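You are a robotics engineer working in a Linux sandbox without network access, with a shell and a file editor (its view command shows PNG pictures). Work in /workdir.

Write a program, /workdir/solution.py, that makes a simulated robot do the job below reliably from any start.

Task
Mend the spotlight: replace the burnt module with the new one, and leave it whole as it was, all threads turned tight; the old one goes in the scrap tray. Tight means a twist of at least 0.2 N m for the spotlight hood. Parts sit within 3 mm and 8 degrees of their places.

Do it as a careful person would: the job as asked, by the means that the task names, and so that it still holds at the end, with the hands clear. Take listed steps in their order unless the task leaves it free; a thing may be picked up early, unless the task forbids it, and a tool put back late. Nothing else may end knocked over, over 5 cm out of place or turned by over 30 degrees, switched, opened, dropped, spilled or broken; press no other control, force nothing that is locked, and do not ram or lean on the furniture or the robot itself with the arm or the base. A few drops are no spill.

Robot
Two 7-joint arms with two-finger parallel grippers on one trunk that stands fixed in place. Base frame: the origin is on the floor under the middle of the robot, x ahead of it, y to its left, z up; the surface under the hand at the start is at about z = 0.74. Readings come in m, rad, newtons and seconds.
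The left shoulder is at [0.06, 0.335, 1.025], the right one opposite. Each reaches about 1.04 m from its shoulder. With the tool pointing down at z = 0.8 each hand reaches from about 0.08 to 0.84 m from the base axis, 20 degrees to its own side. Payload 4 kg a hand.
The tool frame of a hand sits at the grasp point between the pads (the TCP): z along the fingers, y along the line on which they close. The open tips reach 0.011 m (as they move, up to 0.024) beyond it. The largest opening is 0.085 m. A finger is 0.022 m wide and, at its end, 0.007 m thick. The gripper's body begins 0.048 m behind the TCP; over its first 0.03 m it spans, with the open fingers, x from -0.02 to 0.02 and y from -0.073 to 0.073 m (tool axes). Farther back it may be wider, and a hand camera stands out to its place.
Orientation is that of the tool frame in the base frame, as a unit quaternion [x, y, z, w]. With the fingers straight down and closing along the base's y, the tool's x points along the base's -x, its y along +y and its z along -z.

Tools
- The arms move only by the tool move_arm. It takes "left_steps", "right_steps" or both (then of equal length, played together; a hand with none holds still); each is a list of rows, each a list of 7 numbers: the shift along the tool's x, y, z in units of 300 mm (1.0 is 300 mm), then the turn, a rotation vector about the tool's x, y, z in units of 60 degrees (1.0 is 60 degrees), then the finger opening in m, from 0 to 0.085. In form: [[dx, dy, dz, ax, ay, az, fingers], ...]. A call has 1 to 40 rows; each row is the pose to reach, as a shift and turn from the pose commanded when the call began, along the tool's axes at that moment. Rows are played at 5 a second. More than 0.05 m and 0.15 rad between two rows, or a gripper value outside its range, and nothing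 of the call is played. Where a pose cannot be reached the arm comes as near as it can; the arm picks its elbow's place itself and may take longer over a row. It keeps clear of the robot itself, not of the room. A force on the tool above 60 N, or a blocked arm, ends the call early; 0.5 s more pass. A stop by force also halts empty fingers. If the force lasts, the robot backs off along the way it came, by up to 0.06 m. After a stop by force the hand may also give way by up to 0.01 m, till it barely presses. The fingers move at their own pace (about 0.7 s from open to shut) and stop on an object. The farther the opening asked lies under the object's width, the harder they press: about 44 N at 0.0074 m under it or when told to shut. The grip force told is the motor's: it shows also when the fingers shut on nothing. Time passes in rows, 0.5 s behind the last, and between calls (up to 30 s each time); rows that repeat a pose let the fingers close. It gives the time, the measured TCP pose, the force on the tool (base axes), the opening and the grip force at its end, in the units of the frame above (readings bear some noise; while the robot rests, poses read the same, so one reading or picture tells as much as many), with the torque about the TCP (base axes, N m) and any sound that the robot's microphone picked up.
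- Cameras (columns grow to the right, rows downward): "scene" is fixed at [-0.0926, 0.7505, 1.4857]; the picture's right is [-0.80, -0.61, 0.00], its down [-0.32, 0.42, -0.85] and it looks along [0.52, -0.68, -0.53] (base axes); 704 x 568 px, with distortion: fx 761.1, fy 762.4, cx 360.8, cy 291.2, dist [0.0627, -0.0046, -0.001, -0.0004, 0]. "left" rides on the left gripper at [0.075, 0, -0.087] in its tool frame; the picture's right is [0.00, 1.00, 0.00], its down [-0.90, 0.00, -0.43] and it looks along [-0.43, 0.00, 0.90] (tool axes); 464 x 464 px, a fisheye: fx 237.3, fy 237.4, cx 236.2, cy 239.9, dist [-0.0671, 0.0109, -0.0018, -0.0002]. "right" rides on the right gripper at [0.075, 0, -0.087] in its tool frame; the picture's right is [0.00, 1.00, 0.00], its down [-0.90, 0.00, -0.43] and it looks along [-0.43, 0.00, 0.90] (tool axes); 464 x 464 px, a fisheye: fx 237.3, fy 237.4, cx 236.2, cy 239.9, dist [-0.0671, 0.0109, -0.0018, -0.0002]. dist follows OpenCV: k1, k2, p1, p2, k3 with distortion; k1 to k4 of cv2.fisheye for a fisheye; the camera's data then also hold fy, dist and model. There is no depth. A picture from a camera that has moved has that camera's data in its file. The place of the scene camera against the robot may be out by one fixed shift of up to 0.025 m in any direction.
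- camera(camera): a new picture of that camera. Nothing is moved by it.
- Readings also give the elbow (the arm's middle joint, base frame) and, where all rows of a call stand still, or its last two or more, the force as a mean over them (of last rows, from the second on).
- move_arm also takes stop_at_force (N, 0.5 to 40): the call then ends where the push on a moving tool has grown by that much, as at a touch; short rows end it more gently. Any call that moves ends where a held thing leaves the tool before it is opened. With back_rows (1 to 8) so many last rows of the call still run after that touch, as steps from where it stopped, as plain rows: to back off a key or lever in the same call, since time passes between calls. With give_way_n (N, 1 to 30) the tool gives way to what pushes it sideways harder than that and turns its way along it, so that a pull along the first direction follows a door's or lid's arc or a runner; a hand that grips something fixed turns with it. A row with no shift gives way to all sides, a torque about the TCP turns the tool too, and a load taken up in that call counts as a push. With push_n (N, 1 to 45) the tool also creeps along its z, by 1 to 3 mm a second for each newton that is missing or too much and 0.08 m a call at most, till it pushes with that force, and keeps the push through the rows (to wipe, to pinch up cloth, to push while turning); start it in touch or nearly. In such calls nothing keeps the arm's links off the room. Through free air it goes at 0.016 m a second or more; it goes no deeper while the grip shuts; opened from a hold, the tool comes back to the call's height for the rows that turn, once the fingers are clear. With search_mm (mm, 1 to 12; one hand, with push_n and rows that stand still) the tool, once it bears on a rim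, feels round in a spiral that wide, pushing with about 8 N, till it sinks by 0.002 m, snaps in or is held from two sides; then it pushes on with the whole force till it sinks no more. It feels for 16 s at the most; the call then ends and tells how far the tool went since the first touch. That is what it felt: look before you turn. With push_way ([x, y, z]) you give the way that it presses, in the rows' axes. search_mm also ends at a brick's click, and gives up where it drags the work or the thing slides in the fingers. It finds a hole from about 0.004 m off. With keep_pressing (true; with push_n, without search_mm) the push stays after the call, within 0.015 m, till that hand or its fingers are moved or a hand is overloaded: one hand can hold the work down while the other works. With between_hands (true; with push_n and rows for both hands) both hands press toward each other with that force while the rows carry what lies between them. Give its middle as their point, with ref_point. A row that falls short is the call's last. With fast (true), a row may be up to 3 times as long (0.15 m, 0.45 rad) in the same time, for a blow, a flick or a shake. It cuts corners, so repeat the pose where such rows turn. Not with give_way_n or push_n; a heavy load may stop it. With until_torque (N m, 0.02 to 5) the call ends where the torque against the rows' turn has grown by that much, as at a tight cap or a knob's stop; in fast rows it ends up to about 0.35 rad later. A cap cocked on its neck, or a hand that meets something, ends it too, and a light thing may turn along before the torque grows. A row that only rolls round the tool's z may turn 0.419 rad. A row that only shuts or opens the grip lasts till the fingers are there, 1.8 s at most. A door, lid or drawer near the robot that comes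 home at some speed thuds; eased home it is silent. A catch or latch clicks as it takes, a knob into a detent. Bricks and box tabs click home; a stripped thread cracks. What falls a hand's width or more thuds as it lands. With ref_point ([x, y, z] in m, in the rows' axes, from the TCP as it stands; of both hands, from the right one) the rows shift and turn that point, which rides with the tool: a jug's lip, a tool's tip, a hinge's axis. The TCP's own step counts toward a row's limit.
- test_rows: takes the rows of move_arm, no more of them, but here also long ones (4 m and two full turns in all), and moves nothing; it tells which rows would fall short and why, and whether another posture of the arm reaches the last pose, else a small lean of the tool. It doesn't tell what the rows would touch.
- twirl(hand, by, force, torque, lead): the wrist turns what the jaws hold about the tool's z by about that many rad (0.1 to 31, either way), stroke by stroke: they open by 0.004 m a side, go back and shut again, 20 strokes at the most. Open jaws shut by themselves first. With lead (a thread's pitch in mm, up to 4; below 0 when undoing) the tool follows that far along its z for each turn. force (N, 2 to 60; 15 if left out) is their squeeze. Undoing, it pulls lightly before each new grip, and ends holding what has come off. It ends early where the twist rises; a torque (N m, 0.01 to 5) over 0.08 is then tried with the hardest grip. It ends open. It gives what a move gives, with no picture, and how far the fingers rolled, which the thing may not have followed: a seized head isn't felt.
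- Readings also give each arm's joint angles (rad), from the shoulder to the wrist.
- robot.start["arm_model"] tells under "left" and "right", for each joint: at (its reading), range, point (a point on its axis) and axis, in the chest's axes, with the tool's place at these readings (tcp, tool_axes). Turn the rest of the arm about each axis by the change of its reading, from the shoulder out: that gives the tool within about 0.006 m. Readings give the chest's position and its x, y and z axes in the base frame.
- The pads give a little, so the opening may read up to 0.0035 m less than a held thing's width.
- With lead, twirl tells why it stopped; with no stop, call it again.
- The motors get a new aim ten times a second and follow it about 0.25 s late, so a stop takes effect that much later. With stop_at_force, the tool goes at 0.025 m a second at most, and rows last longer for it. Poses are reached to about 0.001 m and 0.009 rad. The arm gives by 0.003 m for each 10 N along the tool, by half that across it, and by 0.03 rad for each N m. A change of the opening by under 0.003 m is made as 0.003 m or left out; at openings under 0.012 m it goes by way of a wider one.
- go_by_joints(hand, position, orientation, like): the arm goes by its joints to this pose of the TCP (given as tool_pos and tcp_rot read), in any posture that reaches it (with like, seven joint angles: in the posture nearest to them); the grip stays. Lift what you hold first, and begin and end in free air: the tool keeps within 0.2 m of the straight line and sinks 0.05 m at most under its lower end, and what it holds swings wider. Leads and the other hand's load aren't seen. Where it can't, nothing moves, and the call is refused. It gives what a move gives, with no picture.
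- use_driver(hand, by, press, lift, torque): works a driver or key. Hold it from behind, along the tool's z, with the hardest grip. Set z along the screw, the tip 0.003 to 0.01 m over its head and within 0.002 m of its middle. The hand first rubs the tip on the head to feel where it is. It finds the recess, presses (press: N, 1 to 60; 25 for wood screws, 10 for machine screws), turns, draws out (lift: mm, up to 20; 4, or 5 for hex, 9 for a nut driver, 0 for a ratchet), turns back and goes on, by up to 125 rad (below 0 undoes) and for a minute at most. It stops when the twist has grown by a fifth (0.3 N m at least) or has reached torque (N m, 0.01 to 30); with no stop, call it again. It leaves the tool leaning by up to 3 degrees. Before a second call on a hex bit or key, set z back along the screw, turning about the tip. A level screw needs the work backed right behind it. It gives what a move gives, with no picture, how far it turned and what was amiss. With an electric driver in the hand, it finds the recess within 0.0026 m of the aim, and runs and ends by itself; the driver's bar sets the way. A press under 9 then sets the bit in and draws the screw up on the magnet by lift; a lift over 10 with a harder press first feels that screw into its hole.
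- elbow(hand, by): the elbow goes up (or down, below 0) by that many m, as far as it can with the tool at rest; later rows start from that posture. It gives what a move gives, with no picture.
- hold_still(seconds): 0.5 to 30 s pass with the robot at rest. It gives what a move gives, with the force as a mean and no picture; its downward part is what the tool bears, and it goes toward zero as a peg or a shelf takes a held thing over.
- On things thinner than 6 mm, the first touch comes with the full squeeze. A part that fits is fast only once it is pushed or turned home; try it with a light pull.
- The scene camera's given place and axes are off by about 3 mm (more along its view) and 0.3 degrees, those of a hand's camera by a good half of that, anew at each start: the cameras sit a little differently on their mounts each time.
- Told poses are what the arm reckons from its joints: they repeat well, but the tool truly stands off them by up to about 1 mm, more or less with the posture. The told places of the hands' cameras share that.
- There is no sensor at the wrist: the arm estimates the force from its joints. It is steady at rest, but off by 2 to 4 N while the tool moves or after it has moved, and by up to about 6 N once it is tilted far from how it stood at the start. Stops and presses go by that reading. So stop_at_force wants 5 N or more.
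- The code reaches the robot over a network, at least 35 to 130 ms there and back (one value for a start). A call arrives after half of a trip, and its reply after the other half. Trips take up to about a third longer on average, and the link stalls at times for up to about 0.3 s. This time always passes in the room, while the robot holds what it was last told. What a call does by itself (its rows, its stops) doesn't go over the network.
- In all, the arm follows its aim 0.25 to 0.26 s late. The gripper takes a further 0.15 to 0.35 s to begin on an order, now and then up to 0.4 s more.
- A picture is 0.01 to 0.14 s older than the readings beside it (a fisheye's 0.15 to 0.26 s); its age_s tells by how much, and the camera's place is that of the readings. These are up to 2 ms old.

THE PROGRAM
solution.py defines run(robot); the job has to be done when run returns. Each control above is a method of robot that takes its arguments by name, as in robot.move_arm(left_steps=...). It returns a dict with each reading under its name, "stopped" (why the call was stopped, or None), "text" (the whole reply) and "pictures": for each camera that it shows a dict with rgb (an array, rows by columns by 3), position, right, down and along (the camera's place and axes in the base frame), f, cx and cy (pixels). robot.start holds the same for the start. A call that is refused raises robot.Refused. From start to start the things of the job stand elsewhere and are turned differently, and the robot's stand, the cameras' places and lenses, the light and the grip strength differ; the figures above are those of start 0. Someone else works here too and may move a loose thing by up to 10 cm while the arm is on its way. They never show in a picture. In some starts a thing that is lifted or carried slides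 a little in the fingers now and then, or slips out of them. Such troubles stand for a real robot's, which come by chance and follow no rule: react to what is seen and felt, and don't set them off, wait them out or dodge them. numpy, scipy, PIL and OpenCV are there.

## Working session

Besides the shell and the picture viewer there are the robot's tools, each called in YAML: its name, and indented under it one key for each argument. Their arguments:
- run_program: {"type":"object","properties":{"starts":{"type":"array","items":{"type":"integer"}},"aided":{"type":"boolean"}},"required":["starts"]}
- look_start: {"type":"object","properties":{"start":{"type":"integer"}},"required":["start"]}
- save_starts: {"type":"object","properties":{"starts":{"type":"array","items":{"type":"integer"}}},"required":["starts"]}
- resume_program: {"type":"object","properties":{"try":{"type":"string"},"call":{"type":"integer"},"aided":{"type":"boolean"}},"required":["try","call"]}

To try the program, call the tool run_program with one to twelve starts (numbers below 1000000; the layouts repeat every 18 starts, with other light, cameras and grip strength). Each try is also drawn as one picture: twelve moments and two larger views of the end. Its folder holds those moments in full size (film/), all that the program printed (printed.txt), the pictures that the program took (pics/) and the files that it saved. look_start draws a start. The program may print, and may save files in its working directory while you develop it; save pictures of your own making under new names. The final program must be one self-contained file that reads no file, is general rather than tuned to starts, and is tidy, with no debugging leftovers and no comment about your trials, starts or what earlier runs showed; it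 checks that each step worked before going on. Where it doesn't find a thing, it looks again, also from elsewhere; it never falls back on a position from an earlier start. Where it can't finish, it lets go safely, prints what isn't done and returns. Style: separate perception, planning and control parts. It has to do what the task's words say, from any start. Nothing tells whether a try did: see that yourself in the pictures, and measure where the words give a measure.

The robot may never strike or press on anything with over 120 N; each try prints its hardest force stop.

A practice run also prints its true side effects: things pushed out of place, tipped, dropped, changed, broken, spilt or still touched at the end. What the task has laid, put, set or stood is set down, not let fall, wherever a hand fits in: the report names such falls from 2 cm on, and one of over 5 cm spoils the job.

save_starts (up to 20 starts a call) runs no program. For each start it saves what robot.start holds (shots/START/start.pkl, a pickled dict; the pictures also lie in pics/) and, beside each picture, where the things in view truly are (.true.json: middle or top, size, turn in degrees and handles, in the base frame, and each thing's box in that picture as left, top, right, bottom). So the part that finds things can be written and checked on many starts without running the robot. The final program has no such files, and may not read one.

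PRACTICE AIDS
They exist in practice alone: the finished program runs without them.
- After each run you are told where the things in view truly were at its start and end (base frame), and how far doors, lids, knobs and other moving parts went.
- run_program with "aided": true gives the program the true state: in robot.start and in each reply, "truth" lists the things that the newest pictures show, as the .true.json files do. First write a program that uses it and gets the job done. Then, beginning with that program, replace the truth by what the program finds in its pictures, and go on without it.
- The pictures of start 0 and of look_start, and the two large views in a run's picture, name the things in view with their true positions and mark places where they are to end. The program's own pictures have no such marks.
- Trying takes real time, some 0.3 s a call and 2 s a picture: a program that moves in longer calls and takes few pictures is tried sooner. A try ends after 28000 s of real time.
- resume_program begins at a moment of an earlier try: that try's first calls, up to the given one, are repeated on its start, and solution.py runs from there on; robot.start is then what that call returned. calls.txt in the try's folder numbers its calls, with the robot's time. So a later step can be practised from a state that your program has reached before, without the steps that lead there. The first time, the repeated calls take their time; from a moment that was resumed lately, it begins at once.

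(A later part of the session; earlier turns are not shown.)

View /tmp/a.png

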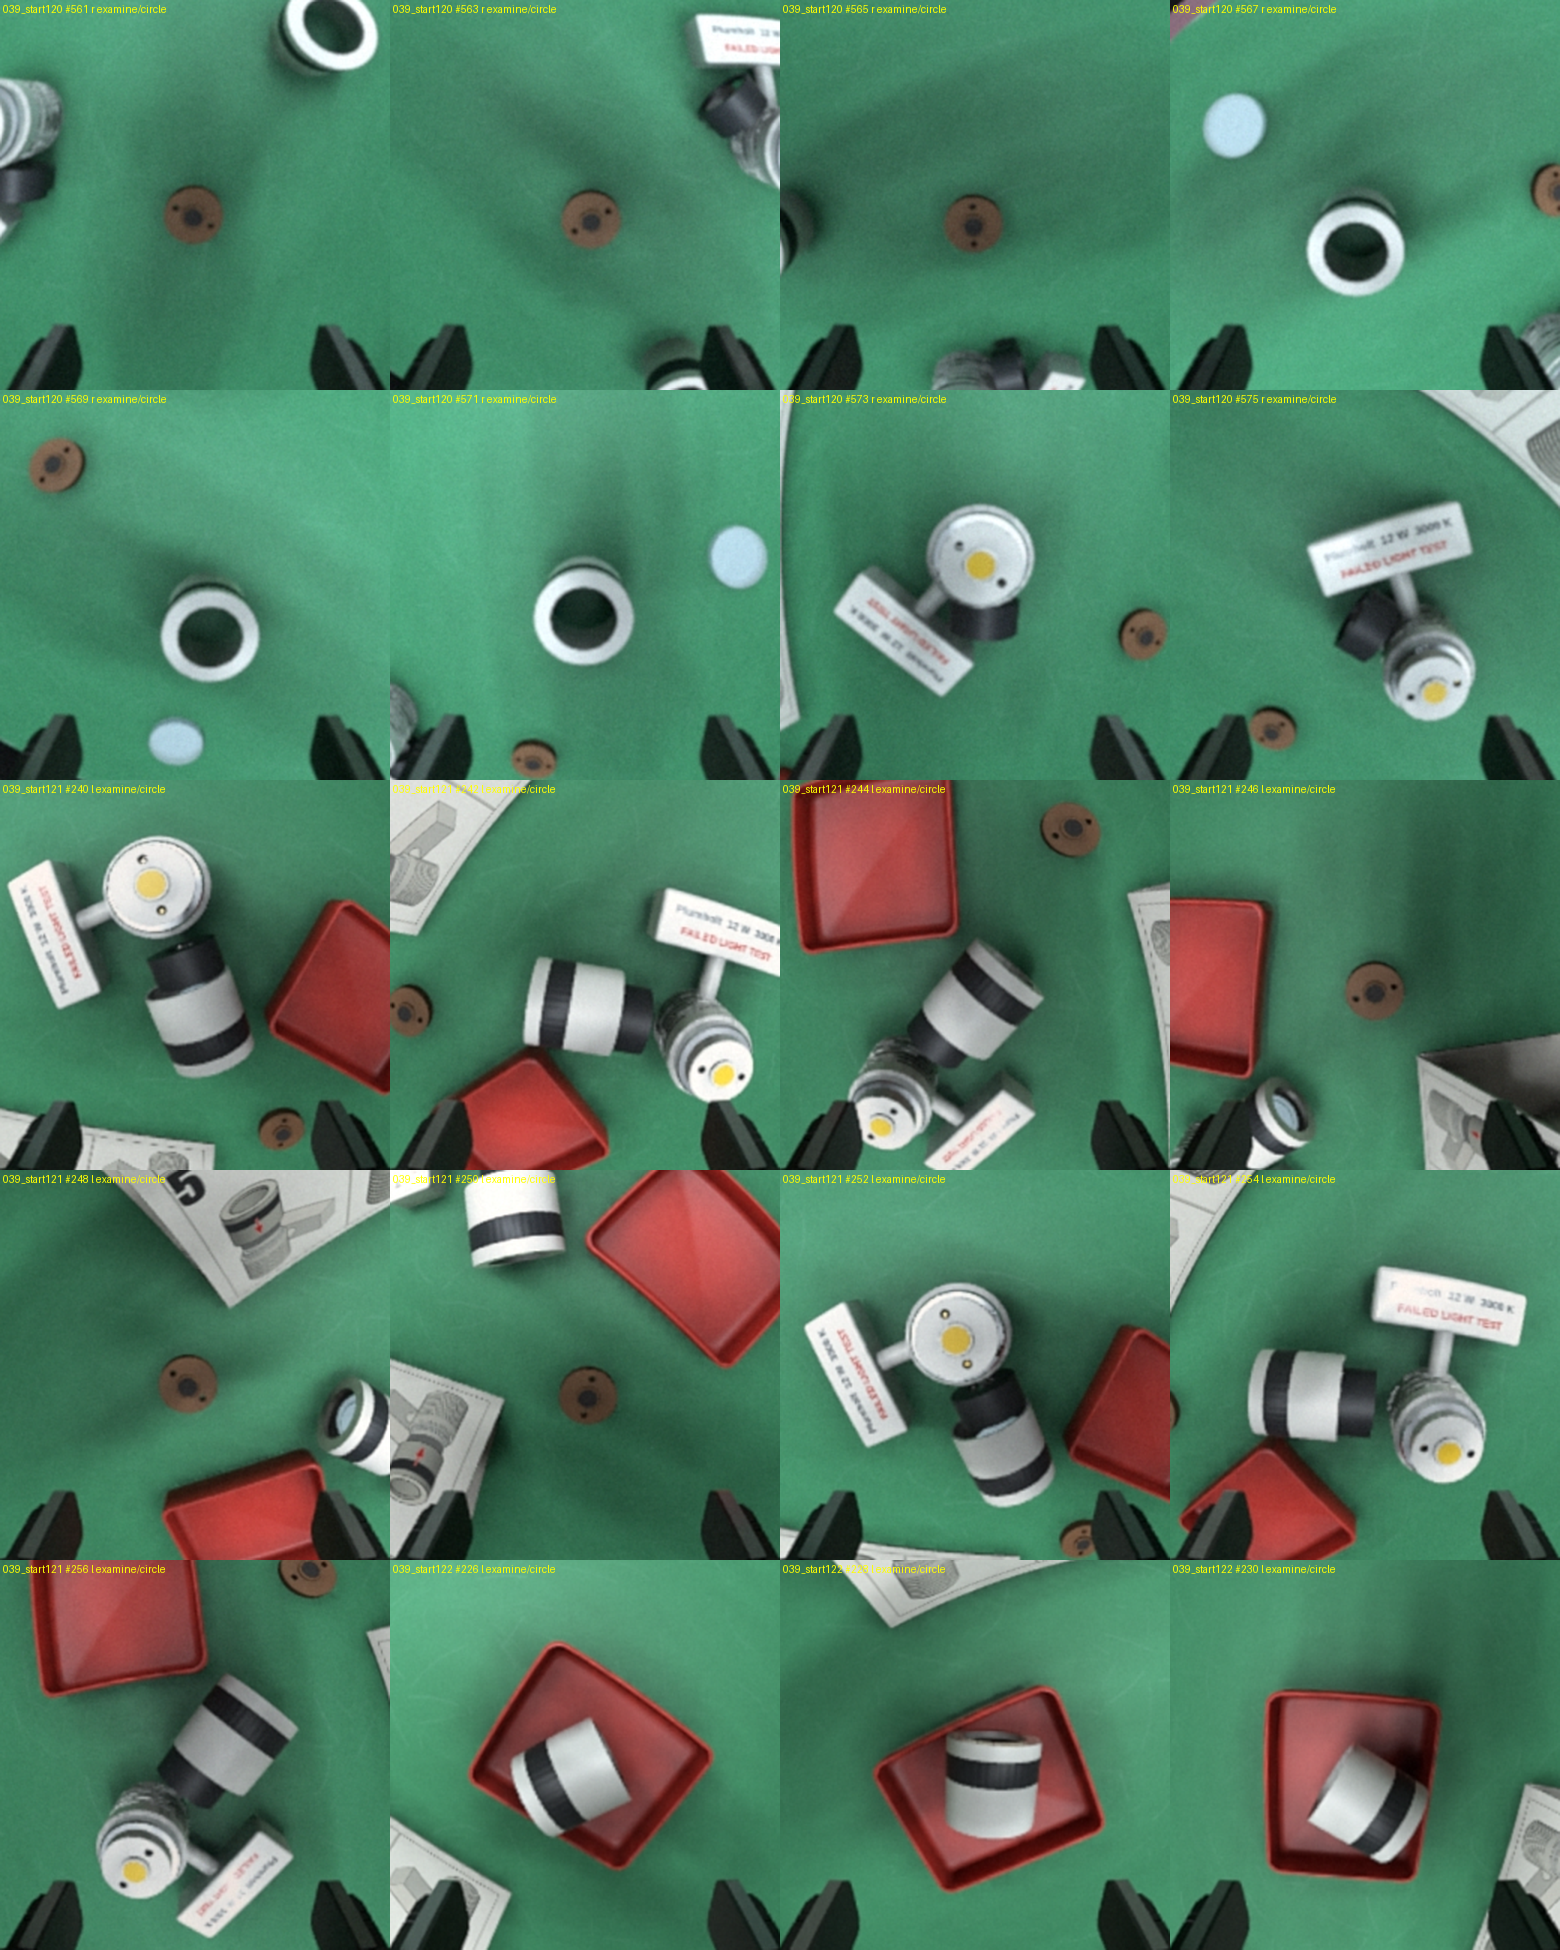

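```bash
cd /workdir && ls dev dev/src && wc -l dev/src/*.py && cat dev/build.sh && cat dev/src/a_common.py
```

```text
dev:
__pycache__
a.png
aided.py
b.png
brief.sh
build.sh
calls.py
col.npy
ed1.py
ed2.py
ed3.py
ed4.py
ed5.py
ed6.py
ed7.py
ed8.py
ed9.py
ev.py
keep
layouts.json
lib0.py
mont.py
old
scan.py
show.py
showlog.py
src
sub.py
sum.sh
t1.py
t10.py
t11.py
t12.py
t13.pkl
t13.py
t14.py
t15.py
t16.py
t17.pkl
t17.py
t18.py
t19.py
t2.py
t20.py
t21.py
t22.py
t23.py
t24.py
t25.py
t26.py
t27.py
t28.py
t29.py
t3.py
t4.py
t40.py
t41.py
t42.py
t43.py
t44.py
t45.py
t5.py
t6.py
t7.py
t8.py
t9.py
t_f.py
v23.png
v24.png
vis0.py

dev/src:
a_common.py
b_perception.py
c_planning.py
d_control.py
e_job.py
x_break.py
x_camp.py
x_dev.py
x_drop.py
x_mix.py
x_res.py
x_states.py
x_sunk.py
x_tip.py
x_truthjob.py
   153 dev/src/a_common.py
   428 dev/src/b_perception.py
   387 dev/src/c_planning.py
   242 dev/src/d_control.py
   601 dev/src/e_job.py
    12 dev/src/x_break.py
    34 dev/src/x_camp.py
    89 dev/src/x_dev.py
    33 dev/src/x_drop.py
    24 dev/src/x_mix.py
     9 dev/src/x_res.py
    53 dev/src/x_states.py
    15 dev/src/x_sunk.py
    27 dev/src/x_tip.py
   192 dev/src/x_truthjob.py
  2299 total
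#!/bin/bash
cd /workdir/dev/src; cat a_common.py b_perception.py c_planning.py d_control.py e_job.py "$@" > ../../solution.py; python3 -m py_compile ../../solution.py && wc -l ../../solution.py
"""Replace the burnt module of a spotlight.

One hand holds the lamp by its driver box.  The other unscrews the hood, lifts out the optics (lens and
reflector) and the burnt module, sets the new module on its pins and closes the lamp again.  The burnt
module goes in the scrap tray.  Everything is found with the two hand cameras.  The lamp is inspected after
each step, and the next step follows from what is seen.
"""
import time
from contextlib import suppress
from dataclasses import dataclass, replace
from itertools import product

import cv2
import numpy as np
from scipy import ndimage
from scipy.spatial.transform import Rotation

# ======================================================================================================
# Geometry (metres, radians, base frame)
# ======================================================================================================

rad = np.radians
UP = np.array([0.0, 0.0, 1.0])
TABLE = 0.74


@dataclass(frozen=True)
class Part:
    """A round part of the lamp and the way in which it is taken."""
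    name: str
    radius: float
    height: float
    seat: float             # height of its foot when it sits in the lamp
    grip: float = 0.0228    # height of the TCP over its foot when it is held
    opening: float = 0.062  # finger opening to go round it
    squeeze: float = 0.033  # finger opening asked to hold it
    play: float = 0.0035    # if it is seen higher than this over its seat, it is not home

    @property
    def top(self):
        return self.seat + self.height

    @property
    def endwise(self):
        """The part as fingers meet it that close on its two ends."""
        width = self.height - 0.002
        return replace(self, radius=width / 2, opening=width + 0.026, squeeze=max(0.0, width - 0.008))


BODY = Part("lamp body", 0.029, 0.075, TABLE)
OLD = Part("burnt module", 0.021, 0.014, 0.808)
NEW = Part("new module", 0.021, 0.014, 0.808)
OPTICS = Part("lens and reflector", 0.0235, 0.031, 0.819, 0.0235, 0.068, 0.038, 0.0015)
REFLECTOR = replace(OPTICS, name="reflector", height=0.022)
LENS = replace(OPTICS, name="lens", height=0.013, seat=0.837, grip=0.0255)
HOOD = Part("hood", 0.029, 0.055, 0.800, 0.040, 0.085, 0.0, 0.0015)

PITCH, THREAD_LENGTH = 0.002, 0.006
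PIN_OFFSET = 0.0139
BOX_OFFSET, BOX_LENGTH, BOX_WIDTH, BOX_TOP = 0.078, 0.100, 0.036, 0.773
TRAY_SIZE, TRAY_RIM, TRAY_FLOOR = (0.13, 0.11), 0.772, 0.744


class Trouble(Exception):
    """A step did not work."""


def unit(angle):
    return np.array([np.cos(angle), np.sin(angle), 0.0])


def bearing(vector):
    return float(np.arctan2(vector[1], vector[0]))


def wrap(angle, period=2 * np.pi):
    return (angle + period / 2) % period - period / 2


def at(point, z):
    return np.array([point[0], point[1], z])


def apart(a, b):
    """Distance of two points as seen from above."""
    return float(np.hypot(a[0] - b[0], a[1] - b[1]))


@dataclass(frozen=True)
class Pose:
    """A pose of the TCP.  The fingers point down and lean towards `yaw`; the camera is on the other side."""
    position: np.ndarray
    yaw: float
    lean: float = 0.0

    @property
    def frame(self):
        return Rotation.from_euler("ZY", [self.yaw, np.pi - self.lean]).as_matrix()

    def level(self, z):
        return replace(self, position=at(self.position, z))

    def shifted(self, shift):
        return replace(self, position=self.position + shift)

    def backed(self, distance):
        return self.shifted(-distance * self.frame[:, 2])

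    def turned(self, angle):
        return replace(self, yaw=self.yaw + angle)

    def towards(self, other, share):
        return Pose(self.position + share * (other.position - self.position),
                    self.yaw + share * (other.yaw - self.yaw), self.lean + share * (other.lean - self.lean))


@dataclass(frozen=True)
class Lamp:
    """The lamp's axis, and the direction in which its driver box lies."""
    axis: np.ndarray
    heading: float

    @property
    def box(self):
        return at(self.axis + BOX_OFFSET * unit(self.heading), BOX_TOP)

    @property
    def pins(self):
        """Direction of the line through the two pins that carry the module."""
        return self.heading + np.pi / 2


@dataclass(frozen=True)
class Fallen:
    """A part as it has come to rest: its middle, and the direction from its foot to its top."""
    part: Part
    centre: np.ndarray
    axis: np.ndarray

    @property
    def tilt(self):
        return float(np.arccos(np.clip(self.axis[2], -1, 1)))


@dataclass(frozen=True)
class Tray:
    centre: np.ndarray
    angle: float

    def contains(self, point):
        along = [(point - self.centre) @ unit(self.angle + turn) for turn in (0, np.pi / 2)]
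        return bool(np.all(np.abs(along) < np.array(TRAY_SIZE) / 2))
```

```bash
cd /workdir && sed -n 1,420p dev/src/e_job.py
```

```text
# ======================================================================================================
# The job
# ======================================================================================================

ATTEMPTS = 12
LOOKOUTS = (0.54, 0.18, rad(18)), (0.36, 0.17, 0.0), (0.50, 0.42, rad(12))    # x, y to the arm's own side, lean
STROKES = 14
TIGHT = 0.2               # N m: the twist that is asked for
SNUG, HOME = 0.3, 0.7     # N m: the twist that the hood takes near the end of its thread, and at the end
OVERTURN = rad(14)        # more than the hood gives when the lamp is turned by it against its thread
WIND_UP = rad(6)          # what the wrist and the pads give under a firm twist
ASKEW = rad(10)           # how far the lamp may be left off the heading that it is to have
# Where a part is offered to its seat, try by try: x and y in mm and a turn in degrees.
NUDGES = [(0, 0, 0), (0, 0, 0), (1, 0, 0), (-1, 0, 0), (0, 1, 0), (0, -1, 0), (0, 0, 3), (0, 0, -3), (0, 0, 0)]


class Job:
    def __init__(self, robot):
        self.link = Link(robot)
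        self.arms = self.link.arms
        self.bench = self.first_views = None
        self.worker = self.holder = None
        self.first_heading = self.working_heading = None
        self.slid = np.zeros(3)    # how far the lamp has been slid from its place
        self.holding = self.opened = self.tight = self.scrapped = False

    @property
    def mended(self):
        return self.opened and self.tight and self.bench.stack == [BODY, NEW, OPTICS, HOOD]

    @property
    def turned(self):
        return self.first_heading is not None and abs(wrap(self.bench.lamp.heading - self.first_heading)) > ASKEW

    @property
    def displaced(self):
        return np.linalg.norm(self.slid) > 0.015

    def left_to_do(self):
        replaced = self.bench is not None and NEW in self.bench.stack
        steps = [("replace the module", replaced), ("close the lamp and tighten its hood", self.mended),
                 ("put the lamp back as it stood", not (self.turned or self.displaced)),
                 ("put the burnt module in the tray", self.scrapped)]
        return [step for step, done in steps if not done]

    def attempt(self):
        """Take stock, and do what is left of the job."""
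        if not self.opened:
            self.find_things()
        elif not self.scrapped:
            self.inspect()
            self.find_loose_parts()
        if not self.mended:
            self.make_ready()
            self.mend()
            self.release_lamp()
        if self.turned:
            self.turn_lamp(self.first_heading)
        if not self.scrapped:
            self.scrap()
        if self.displaced:
            self.slide_lamp(-self.slid)

    # Looking ------------------------------------------------------------------------------------------

    def survey(self):
        """Yield the views of the table so far, each time from one more pair of places."""
        views = []
        for x, y, lean in LOOKOUTS:
            waiting = list(self.arms.values())
            for arm in 2 * waiting:
                if arm in waiting:
                    with suppress(Trouble):
                        arm.take_posture(Pose(np.array([x, y * arm.side.sign, 1.03]), 0.0, lean))
                        waiting.remove(arm)
            views += [arm.look() for arm in self.arms.values()]
            yield views

    def find_things(self):
        for views in self.survey():
            lamp, tray, module = find_lamp(views), find_tray(views, *WORKSPACE), find_loose(views, NEW, *WORKSPACE)
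            if lamp and tray and module is not None:
                break
        if not (lamp and tray):
            raise Trouble("the lamp and the tray were not both found")
        self.bench, self.first_views = Bench(lamp, tray, [BODY, OLD, OPTICS, HOOD], {}, self.link.failed), views
        if module is None:
            self.find_loose_parts()
        else:
            self.bench.places[NEW] = module
            self.bench.bare, self.bench.border = map_table(views, self.bench.posts())
        side, self.working_heading = self.bench.choose_roles()
        self.worker, self.holder = self.arms[side], self.arms[OTHER[side]]

    def find_loose_parts(self):
        """Look at all that stands on the table besides the lamp and the tray, and stand up what has fallen over."""
        bench = self.bench
        known = [bench.places.pop(part) for part in bench.loose]
        self.withdraw()
        *_, views = self.survey()
        bench.tray = find_tray(views, *WORKSPACE) or bench.tray
        beside_lamp = list(bench.lamp.axis + circle(0.045, 0.0, bench.lamp.heading + rad([60, 120, 180, 240, 300])))
        found, visited = [], []
        while bench.missing:
            places = [place for place in find_strays(views, self.first_views, bench.posts()) + known + beside_lamp
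                      if bench.has_room(place, 0.0) and all(apart(place, other) > 0.02 for other in visited)]
            if not places:
                break
            visited.append(places[0])
            stacked = [OPTICS] * (REFLECTOR in bench.missing and LENS in bench.missing)
            fallen = self.examine(places[0], bench.missing + stacked)
            if fallen and bench.has_room(fallen.centre, -0.005):
                found.append(fallen)
                bench.places[fallen.part] = bench.ground(fallen.centre)
        bench.bare, bench.border = map_table(views, bench.posts())
        for fallen in found:
            self.stand_up(fallen)
        self.withdraw()
        if set(bench.missing) - {OLD}:
            raise Trouble("not found: " + ", ".join(part.name for part in bench.missing))

    def examine(self, place, parts, half=0.021):
        """Which of the parts lies near a place and how, or None."""
        options = [(15 * apart(point, place) + abs(side.stretch(Pose(point, 0.0)) - 0.45) - arm.calibrated, arm, point)
                   for side, arm in self.arms.items() for point in side.vantage_points(place)]
        if not options:
            return None
        cost, arm, point = min(options, key=lambda option: option[0])
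        self.arms[OTHER[arm.side]].withdraw()
        may_lean = arm.calibrated or not self.bench.has_room(place, 0.035)
        return identify(self.circle(arm, point), parts, self.bench.ground(place), half, may_lean)

    def circle(self, arm, place):
        """Views of a place from three sides."""
        poses = [arm.side.pose(at(place, TRAVEL), roll) for roll in rad([50, 170, 290])]
        if abs(poses[-1].yaw - arm.aim.yaw) < abs(poses[0].yaw - arm.aim.yaw):
            poses.reverse()
        views = []
        for pose in poses:
            arm.travel(pose, opening=0.085, roughly=True)
            views.append(arm.look())
        return views

    def calibrate_camera(self, views):
        foot = find_in_lamp(views, HOOD, self.bench.lamp.axis, 0.012, least=0.4)
        if foot is None:
            return
        offset, misfit = calibrate(views, foot)
        if misfit < 0.001:
            self.worker.camera_offset, self.worker.calibrated = offset, True
            for view in views:
                view.correct(offset)

    def inspect(self):
        """See where the lamp stands and which part is on top of it.  Return whether that part is seated."""
        bench = self.bench
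        for attempt in range(4):
            views = self.circle(self.worker, bench.lamp.axis)
            if not self.worker.calibrated:
                self.calibrate_camera(views)
            found = find_top(views, bench.lamp.axis)
            lamp = found and find_lamp_under(views, *found)
            if self.worker.calibrated and lamp:
                break
            axis = None if found else find_moved_lamp(views, bench.stack[-1], bench.lamp.axis)
            if axis is not None:
                bench.lamp = replace(bench.lamp, axis=axis)
                if not self.opened:
                    raise Trouble("the lamp has been moved")
        else:
            raise Trouble("the lamp could not be made out")
        top, foot = found
        bench.lamp = lamp
        bench.note_top(top, foot)
        self.track(views)
        return -0.006 < foot[2] - top.seat < top.play and apart(foot, lamp.axis) < 0.003

    def track(self, views):
        """Take note of the loose parts, and of the shut lamp, if the views show them in a new place."""
        bench = self.bench
        if HOOD in bench.stack and not self.holding and find_in_lamp(views, HOOD, bench.lamp.axis, 0.012) is None:
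            axis = find_moved_lamp(views, HOOD, bench.lamp.axis)
            if axis is not None:
                bench.lamp = replace(bench.lamp, axis=axis)
        for part in bench.loose:
            if find_loose(views, part, bench.places[part], 0.012) is None:
                foot = find_loose(views, part, bench.places[part], 0.12, least=0.75)
                if bench.admits(foot):
                    bench.places[part] = bench.ground(foot)

    def sight(self, arm, part):
        """Look at a loose part and note its place.  Return the view and how far the part was from its old place."""
        view, before = arm.look(), self.bench.places[part]
        foot = find_loose([view], part, before, 0.015)
        if foot is None:
            arm.travel(arm.aim.level(max(TRAVEL, arm.aim.position[2])))
            view = arm.look()
            foot = find_loose([view], part, before, 0.14)
            if not self.bench.admits(foot):
                raise Trouble(f"the {part.name} is not where it was")
        self.bench.places[part] = fit_rims([view], part, self.bench.ground(foot))
        self.track([view])
        return view, apart(self.bench.places[part], before)

    # Handling -----------------------------------------------------------------------------------------

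    def straddle(self, arm, part, pose):
        """Come down with the open fingers on either side of a part."""
        arm.travel(pose.level(max(pose.position[2] + 0.045, self.bench.safe_height)), opening=part.opening)
        if arm.feel(pose.position[2] - arm.aim.position[2], force=10):
            raise arm.failure(pose, f"the fingers met something on their way to the {part.name}")

    def pick_up(self, arm, part, for_lamp=False):
        """Take a loose part, looking on the way whether it is still there.  For the lamp it is taken upright."""
        bench, holes = self.bench, None
        for attempt in range(8):
            foot = bench.places[part]
            cost, pose = (bench.best_grasp(arm.side, part, foot, arm.aim, upright=for_lamp) if holes is None
                          else bench.keyed_grasp(arm.side, holes, arm.aim))
            if cost > 10 or for_lamp and not bench.leads_to_lamp(arm.side, part, foot):
                raise Trouble(f"the {part.name} lies where the {arm.side.name} hand cannot take it")
            hover = pose.level(max(foot[2] + part.height + 0.05, bench.safe_height))
            if attempt and arm.is_at(hover, tolerance=0.012):
                self.straddle(arm, part, pose)
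                if self.sight(arm, part)[1] < 0.004 and arm.is_at(pose):
                    break
            else:
                arm.travel(hover, opening=part.opening)
                view, moved = self.sight(arm, part)
                keyed = for_lamp and part is NEW and moved < 0.012
                holes = find_holes(view, bench.places[part]) if keyed else None
        else:
            raise arm.failure(pose, f"the {part.name} did not stay in its place")
        arm.grip(part)
        arm.note_part(part, fit_rims([arm.look()], part, bench.places.pop(part), 0.005))

    def carry(self, arm, goal, floor=TABLE):
        way = self.bench.route(arm.side, arm.part, arm.aim, goal, floor)
        arm.go(way[0], step=0.01)
        arm.go(*way[1:], pause=False)

    def set_down(self, arm, opening=None):
        """Lower the held part till it stands, and let go of it.  Return whether nothing was in the way."""
        part, ground = arm.part, self.bench.ground(arm.foot)
        for attempt in range(2):
            arm.lower(ground[2])
            if arm.foot[2] < ground[2] + 0.004:
                self.bench.places[part] = at(arm.foot, ground[2])
                arm.release(opening or part.opening, self.bench.ceiling + 0.05)
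                return True
        return False

    def park(self, arm, future=None):
        """Put the held part on the table, where it can be taken again."""
        bench, taker = self.bench, self.worker.side
        if arm.part is OLD:
            future, taker = future or bench.moving(Lamp(bench.lamp.axis, self.first_heading)), bench.tray_side
        self.track([arm.look()])
        for attempt in range(4):
            self.carry(arm, bench.parking(arm.side, arm.part, arm.aim, future or bench, taker))
            self.track([arm.look()])
            if bench.has_room(arm.foot, 0.055) and self.set_down(arm):
                return
            bench.rule_out(arm.foot)
        raise Trouble(f"something was in the way wherever the {arm.part.name} was to go")

    def shift(self, part, future):
        """Move a loose part to a better place, with the hand that reaches it best."""
        def cost(arm):
            return (self.bench.best_grasp(arm.side, part, self.bench.places[part], arm.aim)[0]
                    + 0.3 * (arm is self.holder))

        arm = min(self.arms.values(), key=cost)
        self.arms[OTHER[arm.side]].withdraw()
        self.pick_up(arm, part)
        self.park(arm, future)
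        if arm is self.holder:
            arm.withdraw()

    def stand_up(self, fallen):
        """Tip a fallen part till it stands upright.  The burnt module only has to lie flat or in the tray."""
        bench, part = self.bench, fallen.part
        for attempt in range(6):
            bench.places[part] = bench.ground(fallen.centre)
            if fallen.tilt == 0 or part is OLD and (fallen.tilt == np.pi or bench.tray.contains(fallen.centre)):
                return
            expected = self.tip(fallen)
            fallen = self.examine(expected.centre, [part], 0.048)
            if fallen is None:
                raise Trouble(f"the {part.name} has rolled away")
            if 0 < fallen.tilt < np.pi and fallen.axis @ expected.axis < 0:
                fallen = replace(fallen, axis=-fallen.axis)
        raise Trouble(f"the {part.name} does not stand up")

    def tip(self, fallen):
        """Put a fallen part on free table, tipped towards upright if it can be.  Return how it was let go of."""
        bench, part = self.bench, fallen.part
        side, pose, met, lean = bench.rescue(fallen)
        arm = self.arms[side]
        self.arms[OTHER[side]].withdraw()
        self.straddle(arm, met, pose)
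        arm.grip(met)
        arm.note_part(part, fallen.centre)
        bench.places.pop(part, None)
        goal = bench.tipping_place(side, lean)
        self.carry(arm, replace(goal, lean=pose.lean), floor=TRAY_RIM)
        self.carry(arm, goal, floor=TRAY_RIM)
        for attempt in range(3):
            if arm.position[2] > TABLE + 0.05 or not attempt:
                arm.feel(TABLE + 0.01 - arm.aim.position[2])
        expected = Fallen(part, arm.foot, goal.frame @ pose.frame.T @ fallen.axis)
        arm.release(part.opening, TRAVEL)
        arm.go(replace(arm.aim, lean=0.0))
        return expected

    def withdraw(self):
        for arm in self.arms.values():
            arm.withdraw()

    # The lamp as a whole ------------------------------------------------------------------------------

    def make_ready(self):
        """Clear the way, bring the lamp within reach, turn its box towards the holding hand and hold it."""
        bench, side = self.bench, self.worker.side
        future = bench.at_work(side, self.working_heading)
        for part in bench.loose:
            if future.is_in_the_way(part) or part is not OLD and not future.is_handy(side, part, bench.places[part]):
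                self.shift(part, future)
        self.holder.withdraw()
        if not self.opened and side.pull(bench.lamp.axis).any():
            self.slide_lamp(side.pull(bench.lamp.axis))
        seated = self.inspect()
        if self.first_heading is None:
            self.first_heading = bench.lamp.heading
        if seated and HOOD in bench.stack and abs(wrap(self.working_heading - bench.lamp.heading)) > rad(4):
            self.turn_lamp(self.working_heading)
        self.hold_lamp()

    def clear_way(self, lamp):
        """Move the loose parts away that the lamp would meet on its way to a place and a heading."""
        future = self.bench.moving(lamp)
        for part in self.bench.loose:
            if future.is_in_the_way(part):
                self.shift(part, future)
        self.holder.withdraw()

    def lean_over_lamp(self):
        """Look at the shut lamp with the hand leaning out to it, and note its place.  Return the grasp of its hood."""
        arm, bench, moved = self.worker, self.bench, np.inf
        for attempt in range(4):
            pose = arm.side.grasp(HOOD, at(bench.lamp.axis, HOOD.seat), lean=SLIDING_LEAN)
            if moved < 0.012:
                return pose
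            arm.travel(pose.level(TRAVEL + 0.03), opening=HOOD.opening)
            axis = find_moved_lamp([arm.look()], HOOD, bench.lamp.axis)
            if axis is None:
                break
            moved, bench.lamp = apart(axis, bench.lamp.axis), replace(bench.lamp, axis=axis)
        raise Trouble("the lamp is not where it was")

    def slide_lamp(self, shift):
        """Slide the shut lamp on the table by its hood."""
        arm, bench = self.worker, self.bench
        self.clear_way(replace(bench.lamp, axis=bench.lamp.axis + shift))
        pose = self.lean_over_lamp()
        goal = bench.lamp.axis + shift
        self.straddle(arm, HOOD, pose)
        arm.grip(HOOD)
        arm.move(pose.shifted(shift), step=0.005, stop_at_force=25)
        moved = at(arm.position - pose.position, 0.0)
        self.slid, bench.lamp = self.slid + moved, replace(bench.lamp, axis=bench.lamp.axis + moved)
        arm.release(HOOD.opening, TRAVEL)
        self.lean_over_lamp()
        if apart(bench.lamp.axis, goal) > 0.01:
            raise Trouble("the lamp did not slide all the way")

    def turn_lamp(self, heading):
        """Turn the shut lamp on the table by its hood.  A tightened hood is last turned the way of its thread."""
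        arm, bench = self.worker, self.bench
        turn = wrap(heading - bench.lamp.heading)
        overturn = OVERTURN * (self.tight and turn > 0)
        self.clear_way(replace(bench.lamp, heading=bench.lamp.heading + turn + overturn))
        pose = arm.side.grasp(HOOD, at(bench.lamp.axis, HOOD.seat), np.mean(ROLLS)).turned(-turn / 2)
        self.straddle(arm, HOOD, pose)
        arm.grip(HOOD)
        self.tight = self.tight and not overturn
        arm.go(pose.turned(turn + overturn), turn=0.1)
        if overturn:
            self.tight = arm.press_and_turn_on(overturn + WIND_UP) > TIGHT
        arm.release(HOOD.opening, TRAVEL)
        self.inspect()
        if abs(wrap(heading - bench.lamp.heading)) > ASKEW:
            raise Trouble("the lamp did not turn with its hood")

    def hold_lamp(self):
        arm, lamp = self.holder, self.bench.lamp
        self.worker.travel(self.worker.side.pose(at(lamp.axis, TRAVEL), np.mean(STROKE)))
        pose = arm.side.hold(lamp)
        arm.travel(pose.backed(0.07), opening=HOLD_OPENING)
        foot = find_in_lamp([self.worker.look()], self.bench.stack[-1], lamp.axis, 0.004)
        if foot is None:
            raise Trouble("the lamp has been moved")
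        self.holding = True
        if arm.move(pose, step=0.005, stop_at_force=12):
            raise Trouble("the fingers met something on their way to the lamp's box")
        arm.set_fingers(0.0)
        if not arm.holds(BOX_WIDTH):
            raise Trouble("the fingers did not close on the lamp's box")
        self.bench.taken = arm.side.spheres(pose, BOX_WIDTH)

    def release_lamp(self):
        arm = self.holder
        arm.open_fingers(HOLD_OPENING)
        self.holding, self.bench.taken = False, None
        arm.go(arm.aim.backed(0.07), step=0.02)
        arm.withdraw()

    # Opening and closing ------------------------------------------------------------------------------
```

```bash
cd /workdir && sed -n 420,601p dev/src/e_job.py; cat dev/src/d_control.py
```

```text
    def mend(self):
        """Take parts out down to the bare pins and put parts in up to the hood.  One that sits badly is redone."""
        bench = self.bench
        for step in range(16):
            seated = self.inspect()
            top = bench.stack[-1]
            if set(bench.missing) - {OLD}:
                raise Trouble("no longer in the lamp: " + ", ".join(part.name for part in bench.missing))
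            if OLD in bench.stack or not seated or top is HOOD and not self.tight:
                self.take_out(top)
            elif top is not HOOD:
                self.put_in(bench.next_part)
            else:
                return
        raise Trouble("the parts did not stay in their seats")

    def stroke_ends(self):
        """The yaws at which a stroke that loosens the hood begins and ends."""
        return sorted(self.worker.side.pose(self.bench.lamp.axis, roll).yaw for roll in STROKE)

    def take_out(self, part):
        arm, bench = self.worker, self.bench
        foot = bench.places[part]
        cost, pose = bench.best_grasp(arm.side, part, foot, arm.aim, upright=True)
        if cost > 10:
            raise Trouble(f"the {part.name} is out of reach")
        self.straddle(arm, part, replace(pose, yaw=self.stroke_ends()[0]) if part is HOOD else pose)
        arm.grip(part)
        if part is HOOD:
            self.unscrew(max(0.0, foot[2] - HOOD.seat - HOOD.play))
        arm.note_part(part, arm.position - part.grip * UP)
        del bench.places[bench.stack.pop()]
        self.park(arm)

    def unscrew(self, risen):
        """Turn the gripped hood past the end of its thread, and on till it follows a light pull."""
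        arm = self.worker
        self.opened, self.tight = True, False
        first, last = self.stroke_ends()
        rise = PITCH * (last - first) / (2 * np.pi)
        for stroke in range(STROKES):
            arm.go(Pose(arm.aim.position + rise * UP, last))
            risen += rise
            if risen > THREAD_LENGTH + rise / 2 and arm.pull():
                return
            arm.open_fingers(REGRIP_OPENING)
            arm.go(replace(arm.aim, yaw=first))
            arm.grip(HOOD)
        raise Trouble("the hood does not come off")

    def put_in(self, part):
        arm, bench = self.worker, self.bench
        beneath = bench.stack[-1]
        target = at(bench.lamp.axis + bench.places[beneath], 0.0) / 2 + (beneath.top + 0.006) * UP
        self.pick_up(arm, part, for_lamp=True)
        if part is NEW:
            yaw = bench.seating_yaw(arm.side, arm.aim.yaw + bench.lamp.pins - find_holes(arm.look(), arm.foot))
        elif part is HOOD:
            yaw = self.stroke_ends()[1]
        else:
            yaw = bench.best_grasp(arm.side, part, at(target, part.seat), arm.aim, upright=True)[1].yaw
        self.carry(arm, Pose(at(target, part.seat + part.grip), yaw))
        self.seat(target, part.seat + THREAD_LENGTH * (part is HOOD))
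        bench.stack.append(part)
        if part is HOOD:
            self.screw_on()
        arm.release(part.opening, TRAVEL)

    def seat(self, target, rest):
        """Line the held part up at a target and lower it to the height at which it rests.  Where it stops short,
        try again a little to the side."""
        arm, part = self.worker, self.worker.part
        view = arm.look_at_part()
        for x, y, turn in NUDGES:
            yaw = arm.aim.yaw
            if part is NEW:
                yaw += wrap(self.bench.lamp.pins - find_holes(view, arm.foot), np.pi) + rad(turn)
            arm.settle(target + np.array([x, y, 0]) / 1000, yaw)
            arm.lower(rest, force=10 if part is NEW else 7)
            if arm.foot[2] < rest + (0.003 if part is HOOD else part.play):
                return
            gap = arm.foot[2] - rest
            arm.go(arm.aim.shifted((target[2] - arm.foot[2]) * UP), step=0.01)
            view = arm.look_at_part()
        if gap > 0.004:
            raise Trouble(f"the {part.name} does not go into its seat")
        arm.lower(rest)

    def screw_on(self):
        """Turn the held hood down its thread, and tighten it."""
        arm = self.worker
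        arm.part = None
        last, first = self.stroke_ends()
        start = Pose(at(self.bench.lamp.axis, HOOD.seat + HOOD.grip + THREAD_LENGTH / 2), first)
        for stroke in range(STROKES):
            sink = PITCH * (arm.aim.yaw - last) / (2 * np.pi)
            stopped = arm.move(Pose(arm.aim.position - sink * UP, last), turn=0.1, until_torque=0.4)
            arm.open_fingers(REGRIP_OPENING)
            arm.go(start)
            if not stopped:
                arm.grip(HOOD)
            elif self.tighten():
                self.tight = True
                return
        raise Trouble("the hood's thread does not take")

    def tighten(self):
        """Grip the hood and turn it on in small steps.  Return whether it got to the end of its thread, where the
        twist jumps, or stays high while the fingers slip.  It is counted from its reading with open fingers."""
        arm, twists = self.worker, [0.0]
        slack = np.mean([arm.turn_on() for step in range(4)])
        arm.grip(HOOD)
        while len(twists) <= 30 and np.mean(twists[-2:]) < HOME:
            twists.append(arm.turn_on() - slack)
        return np.mean(twists[-2:]) >= HOME or np.median(twists[-20:]) > SNUG

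    # Tidying up ---------------------------------------------------------------------------------------

    def scrap(self):
        bench = self.bench
        arm = self.arms[bench.tray_side]
        if OLD not in bench.loose:
            raise Trouble(f"the {OLD.name} was not found")
        if not bench.tray.contains(bench.places[OLD]):
            if bench.best_grasp(arm.side, OLD, bench.places[OLD], arm.aim)[0] > 10:
                self.shift(OLD, bench)
            self.arms[OTHER[arm.side]].withdraw()
            self.pick_up(arm, OLD)
            self.carry_to_tray(arm)
            if not self.set_down(arm, opening=0.054):
                raise Trouble("something is in the way in the tray")
            self.sight(arm, OLD)
        self.scrapped = bench.tray.contains(bench.places[OLD])
        if not self.scrapped:
            raise Trouble(f"the {OLD.name} is not in the tray")

    def carry_to_tray(self, arm):
        bench = self.bench
        for attempt in range(4):
            centre = bench.ground(bench.tray.centre)
            pose = bench.best_grasp(arm.side, OLD, centre, arm.aim)[1]
            if pose is None:
                raise Trouble("the tray is out of reach")
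            self.carry(arm, pose, floor=TRAY_RIM)
            tray = find_tray([arm.look()], centre, 0.12)
            if tray is None:
                raise Trouble("the tray is not where it was")
            bench.tray = tray
            if apart(tray.centre, centre) < 0.012:
                return
        raise Trouble("the tray did not stay in its place")

    def let_go(self):
        """Set down what is held and take both hands clear, the one on the lamp's box last."""
        for arm in sorted(self.arms.values(), key=lambda arm: arm is self.holder):
            with suppress(Trouble):
                if arm.part:
                    self.park(arm)
            with suppress(Trouble):
                if arm.part:
                    arm.feel(TABLE - arm.foot[2])
            with suppress(Trouble):
                if arm is self.holder and self.holding:
                    self.release_lamp()
                elif arm.aim.position[2] < TRAVEL:
                    arm.release(min(0.085, max(arm.opening, arm.width + 0.015)), TRAVEL)
                arm.withdraw()


def run(robot):
    job = Job(robot)
    for attempt in range(ATTEMPTS):
        try:
            job.attempt()
        except Trouble as trouble:
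            print(f"Interrupted: {trouble}.")
        job.let_go()
        if not job.left_to_do():
            print("The spotlight is mended, and the burnt module is in the scrap tray.")
            return
    print("Not done: " + "; ".join(job.left_to_do()) + ".")

# ======================================================================================================
# Control
# ======================================================================================================

PICTURE_AGE = 0.3    # seconds by which a picture may be older than the readings


class Link:
    """The robot, its newest readings and its two arms."""

    def __init__(self, robot):
        self.robot = robot
        self.readings = robot.start
        self.failed = []    # pairs of a side and a pose that it did not get to
        self.arms = {side: Arm(self, side) for side in (LEFT, RIGHT)}

    def call(self, control, **arguments):
        try:
            reply = getattr(self.robot, control)(**arguments)
        except self.robot.Refused as refusal:
            raise Trouble(f"{control} was refused: {refusal}") from refusal
        if "left_tool_pos" in reply:
            self.readings = reply
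        return reply


class Arm:
    """One arm.  It keeps track of the commanded pose, from which the rows of a move are counted."""

    def __init__(self, link, side):
        self.link = link
        self.side = side
        self.opening = 0.085
        self.camera_offset = np.zeros(3)    # from the camera's told place to its true one, in tool axes
        self.calibrated = False
        self.part = None                    # what the fingers hold
        self.part_offset = None             # its foot in tool axes
        self.span = None                    # its width between the fingers
        self.aim = side.pose(self.position)
        self.adopt_measured_pose()

    def reading(self, name):
        return np.array(self.link.readings[f"{self.side.name}_{name}"])

    position = property(lambda self: self.reading("tool_pos"))
    frame = property(lambda self: Rotation.from_quat(self.reading("tcp_rot")).as_matrix())
    width = property(lambda self: float(self.reading("gripper_width")))
    twist = property(lambda self: float(self.reading("wrist_torque")[2]))
    foot = property(lambda self: self.position + self.frame @ self.part_offset)

    def note_part(self, part, foot):
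        self.part, self.part_offset = part, self.frame.T @ (foot - self.position)

    def look(self):
        time.sleep(PICTURE_AGE)
        picture = self.link.call("camera", camera=self.side.name)["pictures"][self.side.name]
        return View(picture, self.frame, self.camera_offset)

    def look_at_part(self):
        """See how far the held part has slid.  Return the view."""
        view = self.look()
        self.note_part(self.part, find_slide(view, self.part, self.foot))
        return view

    def adopt_measured_pose(self):
        yaw = self.aim.yaw + wrap(bearing(self.frame[:, 1]) - np.pi / 2 - self.aim.yaw)
        lean = float(np.arctan2(self.frame[:, 2] @ unit(yaw), -self.frame[2, 2]))
        self.aim = Pose(self.position, yaw, self.aim.lean if abs(lean - self.aim.lean) < 0.06 else lean)
        self.aim_frame = self.frame

    def is_at(self, pose, tolerance=0.004):
        askew = Rotation.from_matrix(self.frame @ pose.frame.T).magnitude()
        return np.linalg.norm(self.position - pose.position) < tolerance and askew < 0.06

    def holds(self, width):
        return abs(self.width - width) < 0.004

    def play(self, way, **options):
        """Play poses as the rows of one call.  Return why it was stopped, or None."""
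        rows = [[*map(float, self.aim_frame.T @ (pose.position - self.aim.position) / 0.3),
                 *map(float, Rotation.from_matrix(self.aim_frame.T @ pose.frame).as_rotvec() / (np.pi / 3)),
                 float(self.opening)] for pose in way]
        stopped = self.link.call("move_arm", **{f"{self.side.name}_steps": rows}, **options)["stopped"]
        if not stopped:
            self.aim, self.aim_frame = way[-1], way[-1].frame
        elif "on the row's line" in stopped:
            line = way[-1].position - self.aim.position
            share = (self.position - self.aim.position) @ line / max(line @ line, 1e-12)
            self.aim = self.aim.towards(way[-1], np.clip(share, 0, 1))
        else:
            for arm in self.link.arms.values():
                arm.adopt_measured_pose()
        if self.part and ("left the tool" in (stopped or "") or self.width < self.span - 0.005):
            self.note_slip()
        return stopped

    def note_slip(self):
        """Feel what is left in the fingers: the lens may stay there when the reflector falls."""
        part, foot, self.part = self.part, self.foot, None
        self.set_fingers(self.opening)
        if self.holds(self.span):
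            left = LENS if part is OPTICS else part
            self.note_part(left, foot + (left.seat - part.seat) * UP)
        raise Trouble(f"the {part.name} slipped in the fingers")

    def move(self, *poses, opening=None, step=0.04, turn=None, pause=True, **options):
        """Set the fingers, then go through the poses on straight lines, with a pause at each or at the last only.
        Return why it was stopped, or None."""
        last = self.aim
        way = [last] * (opening not in (None, self.opening) or not np.allclose(self.aim_frame, last.frame, atol=0.01))
        if opening is not None:
            self.opening = opening
        for pose in poses:
            distance = np.linalg.norm(pose.position - last.position)
            only_rolls = distance < 1e-6 and pose.lean == last.lean == 0 and np.allclose(self.aim_frame[2, :2], 0)
            angle = np.hypot(pose.yaw - last.yaw, pose.lean - last.lean)
            count = max(1, int(np.ceil(max(distance / step, angle / (turn or (0.4 if only_rolls else 0.135))))))
            way += [last.towards(pose, (k + 1) / count) for k in range(count)] + [pose] * (pause or pose is poses[-1])
            last = pose
        while way:
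            count = min(40, next((k for k, pose in enumerate(way) if abs(pose.yaw - self.aim.yaw) > 2.9), len(way)))
            stopped = self.play(way[:count], **options)
            if stopped:
                return stopped
            way = way[count:]
        return None

    def go(self, *poses, roughly=False, **options):
        """Move through free air and make sure that the hand arrived, if only roughly."""
        for attempt in range(2):
            stopped = self.move(*poses, **options)
            if stopped:
                raise self.failure(poses[-1], f"the {self.side.name} arm was {stopped}")
            if self.is_at(poses[-1]):
                return
            self.adopt_measured_pose()
            if roughly and np.linalg.norm(self.position - poses[-1].position) < 0.02:
                return
            poses = poses[-1:]
        raise self.failure(poses[-1], f"the {self.side.name} hand did not get to {np.round(poses[-1].position, 3)}")

    def failure(self, pose, message):
        """Note a pose that is better not tried again."""
        self.link.failed.append((self.side, pose))
        return Trouble(message)

    def travel(self, goal, **options):
        """Rise, go across and come down on the goal."""
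        height = TRAVEL if apart(self.aim.position, goal.position) > 0.03 else goal.position[2]
        start = self.aim.level(max(height, self.aim.position[2]))
        over = goal.level(max(height, goal.position[2]))
        way = [start] if start.position[2] > self.aim.position[2] + 0.002 else []
        spare = over.yaw - start.yaw
        spare -= np.clip(spare, *(np.array([-1, 1]) * (0.3 + 3.3 * apart(start.position, over.position))))
        if spare and start.lean == 0:
            way += [(way or [self.aim])[0].turned(spare)]
        way += [over] + ([goal] if over.position[2] > goal.position[2] else [])
        self.go(*way, **options)

    def settle(self, foot, yaw):
        """Bring the foot of the held part to a place, and take out what the joints' friction leaves over."""
        pose = Pose(foot, yaw)
        self.go(pose.shifted(-pose.frame @ self.part_offset), step=0.01)
        for attempt in range(3):
            if apart(foot, self.foot) > 0.0004:
                self.move(self.aim.shifted(at(foot - self.foot, 0.0)))

    def feel(self, distance, force=7):
        """Go slowly up or (below 0) down by a distance.  Return whether something stopped the hand."""
        return self.move(self.aim.shifted(distance * UP), step=0.003, stop_at_force=force) is not None

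    def pull(self):
        """Pull lightly upwards.  Return whether what is gripped came along freely.  If not, the hand goes back."""
        start, height = self.aim, self.position[2]
        free = not self.feel(0.006, force=8) and self.position[2] > height + 0.004
        if not free:
            self.move(start)
        return free

    def lower(self, rest, force=7):
        """Lower the held part till it meets something, at the most a little under the height at which it rests."""
        self.feel(rest - 0.0055 - self.foot[2], force)
        self.look_at_part()
        if self.part is OPTICS and self.foot[2] < rest - 0.003:
            self.note_part(LENS, self.foot + (LENS.seat - OPTICS.seat) * UP)
            raise Trouble("the reflector is no longer under the lens")

    def turn_on(self):
        """Turn a small step the way that tightens a thread.  Return the twist."""
        self.move(self.aim.turned(-0.03))
        return self.twist

    def press_and_turn_on(self, angle):
        """Press what is gripped on the table, and turn it the way that tightens a thread.  Return the twist."""
        twists = []
        for share in (0.6, 0.2, 0.2):
            way = [self.aim.turned(-share * angle * part) for part in ramp(np.arange(16), 7, 13)]
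            self.play(way, push_n=25)
            twists.append(self.twist)
        return float(np.median(twists))

    def set_fingers(self, opening):
        self.opening = opening
        self.play([self.aim] * 2)

    def grip(self, part):
        self.span = 2 * part.radius
        self.set_fingers(part.squeeze)
        if not self.holds(self.span):
            raise Trouble(f"the fingers did not close on the {part.name}")

    def open_fingers(self, opening):
        """Let go, and stand still till the fingers are clear."""
        self.part, clear = None, min(opening - 0.002, self.width + 0.007)
        for attempt in range(3):
            self.set_fingers(opening)
            if self.width > clear:
                return
        raise Trouble(f"the {self.side.name} fingers did not open")

    def release(self, opening, height):
        """Open the fingers and rise to a height."""
        self.open_fingers(opening)
        self.go(self.aim.level(max(height, self.aim.position[2])), step=0.02)

    def take_posture(self, pose):
        """Go to a pose with the elbow up and the wrist in the middle of its range."""
        self.link.call("go_by_joints", hand=self.side.name, position=[float(x) for x in pose.position],
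                       orientation=[float(x) for x in Rotation.from_matrix(pose.frame).as_quat()],
                       like=self.side.posture(pose))
        self.aim, self.aim_frame = pose, pose.frame
        if not self.is_at(pose):
            self.adopt_measured_pose()
            raise Trouble(f"the {self.side.name} arm did not get into its posture")

    def withdraw(self):
        """Go out of the other arm's way and put the arm's joints in order."""
        if not self.is_at(self.side.rest):
            self.travel(self.side.rest, opening=0.085)
            self.take_posture(self.side.rest)
```

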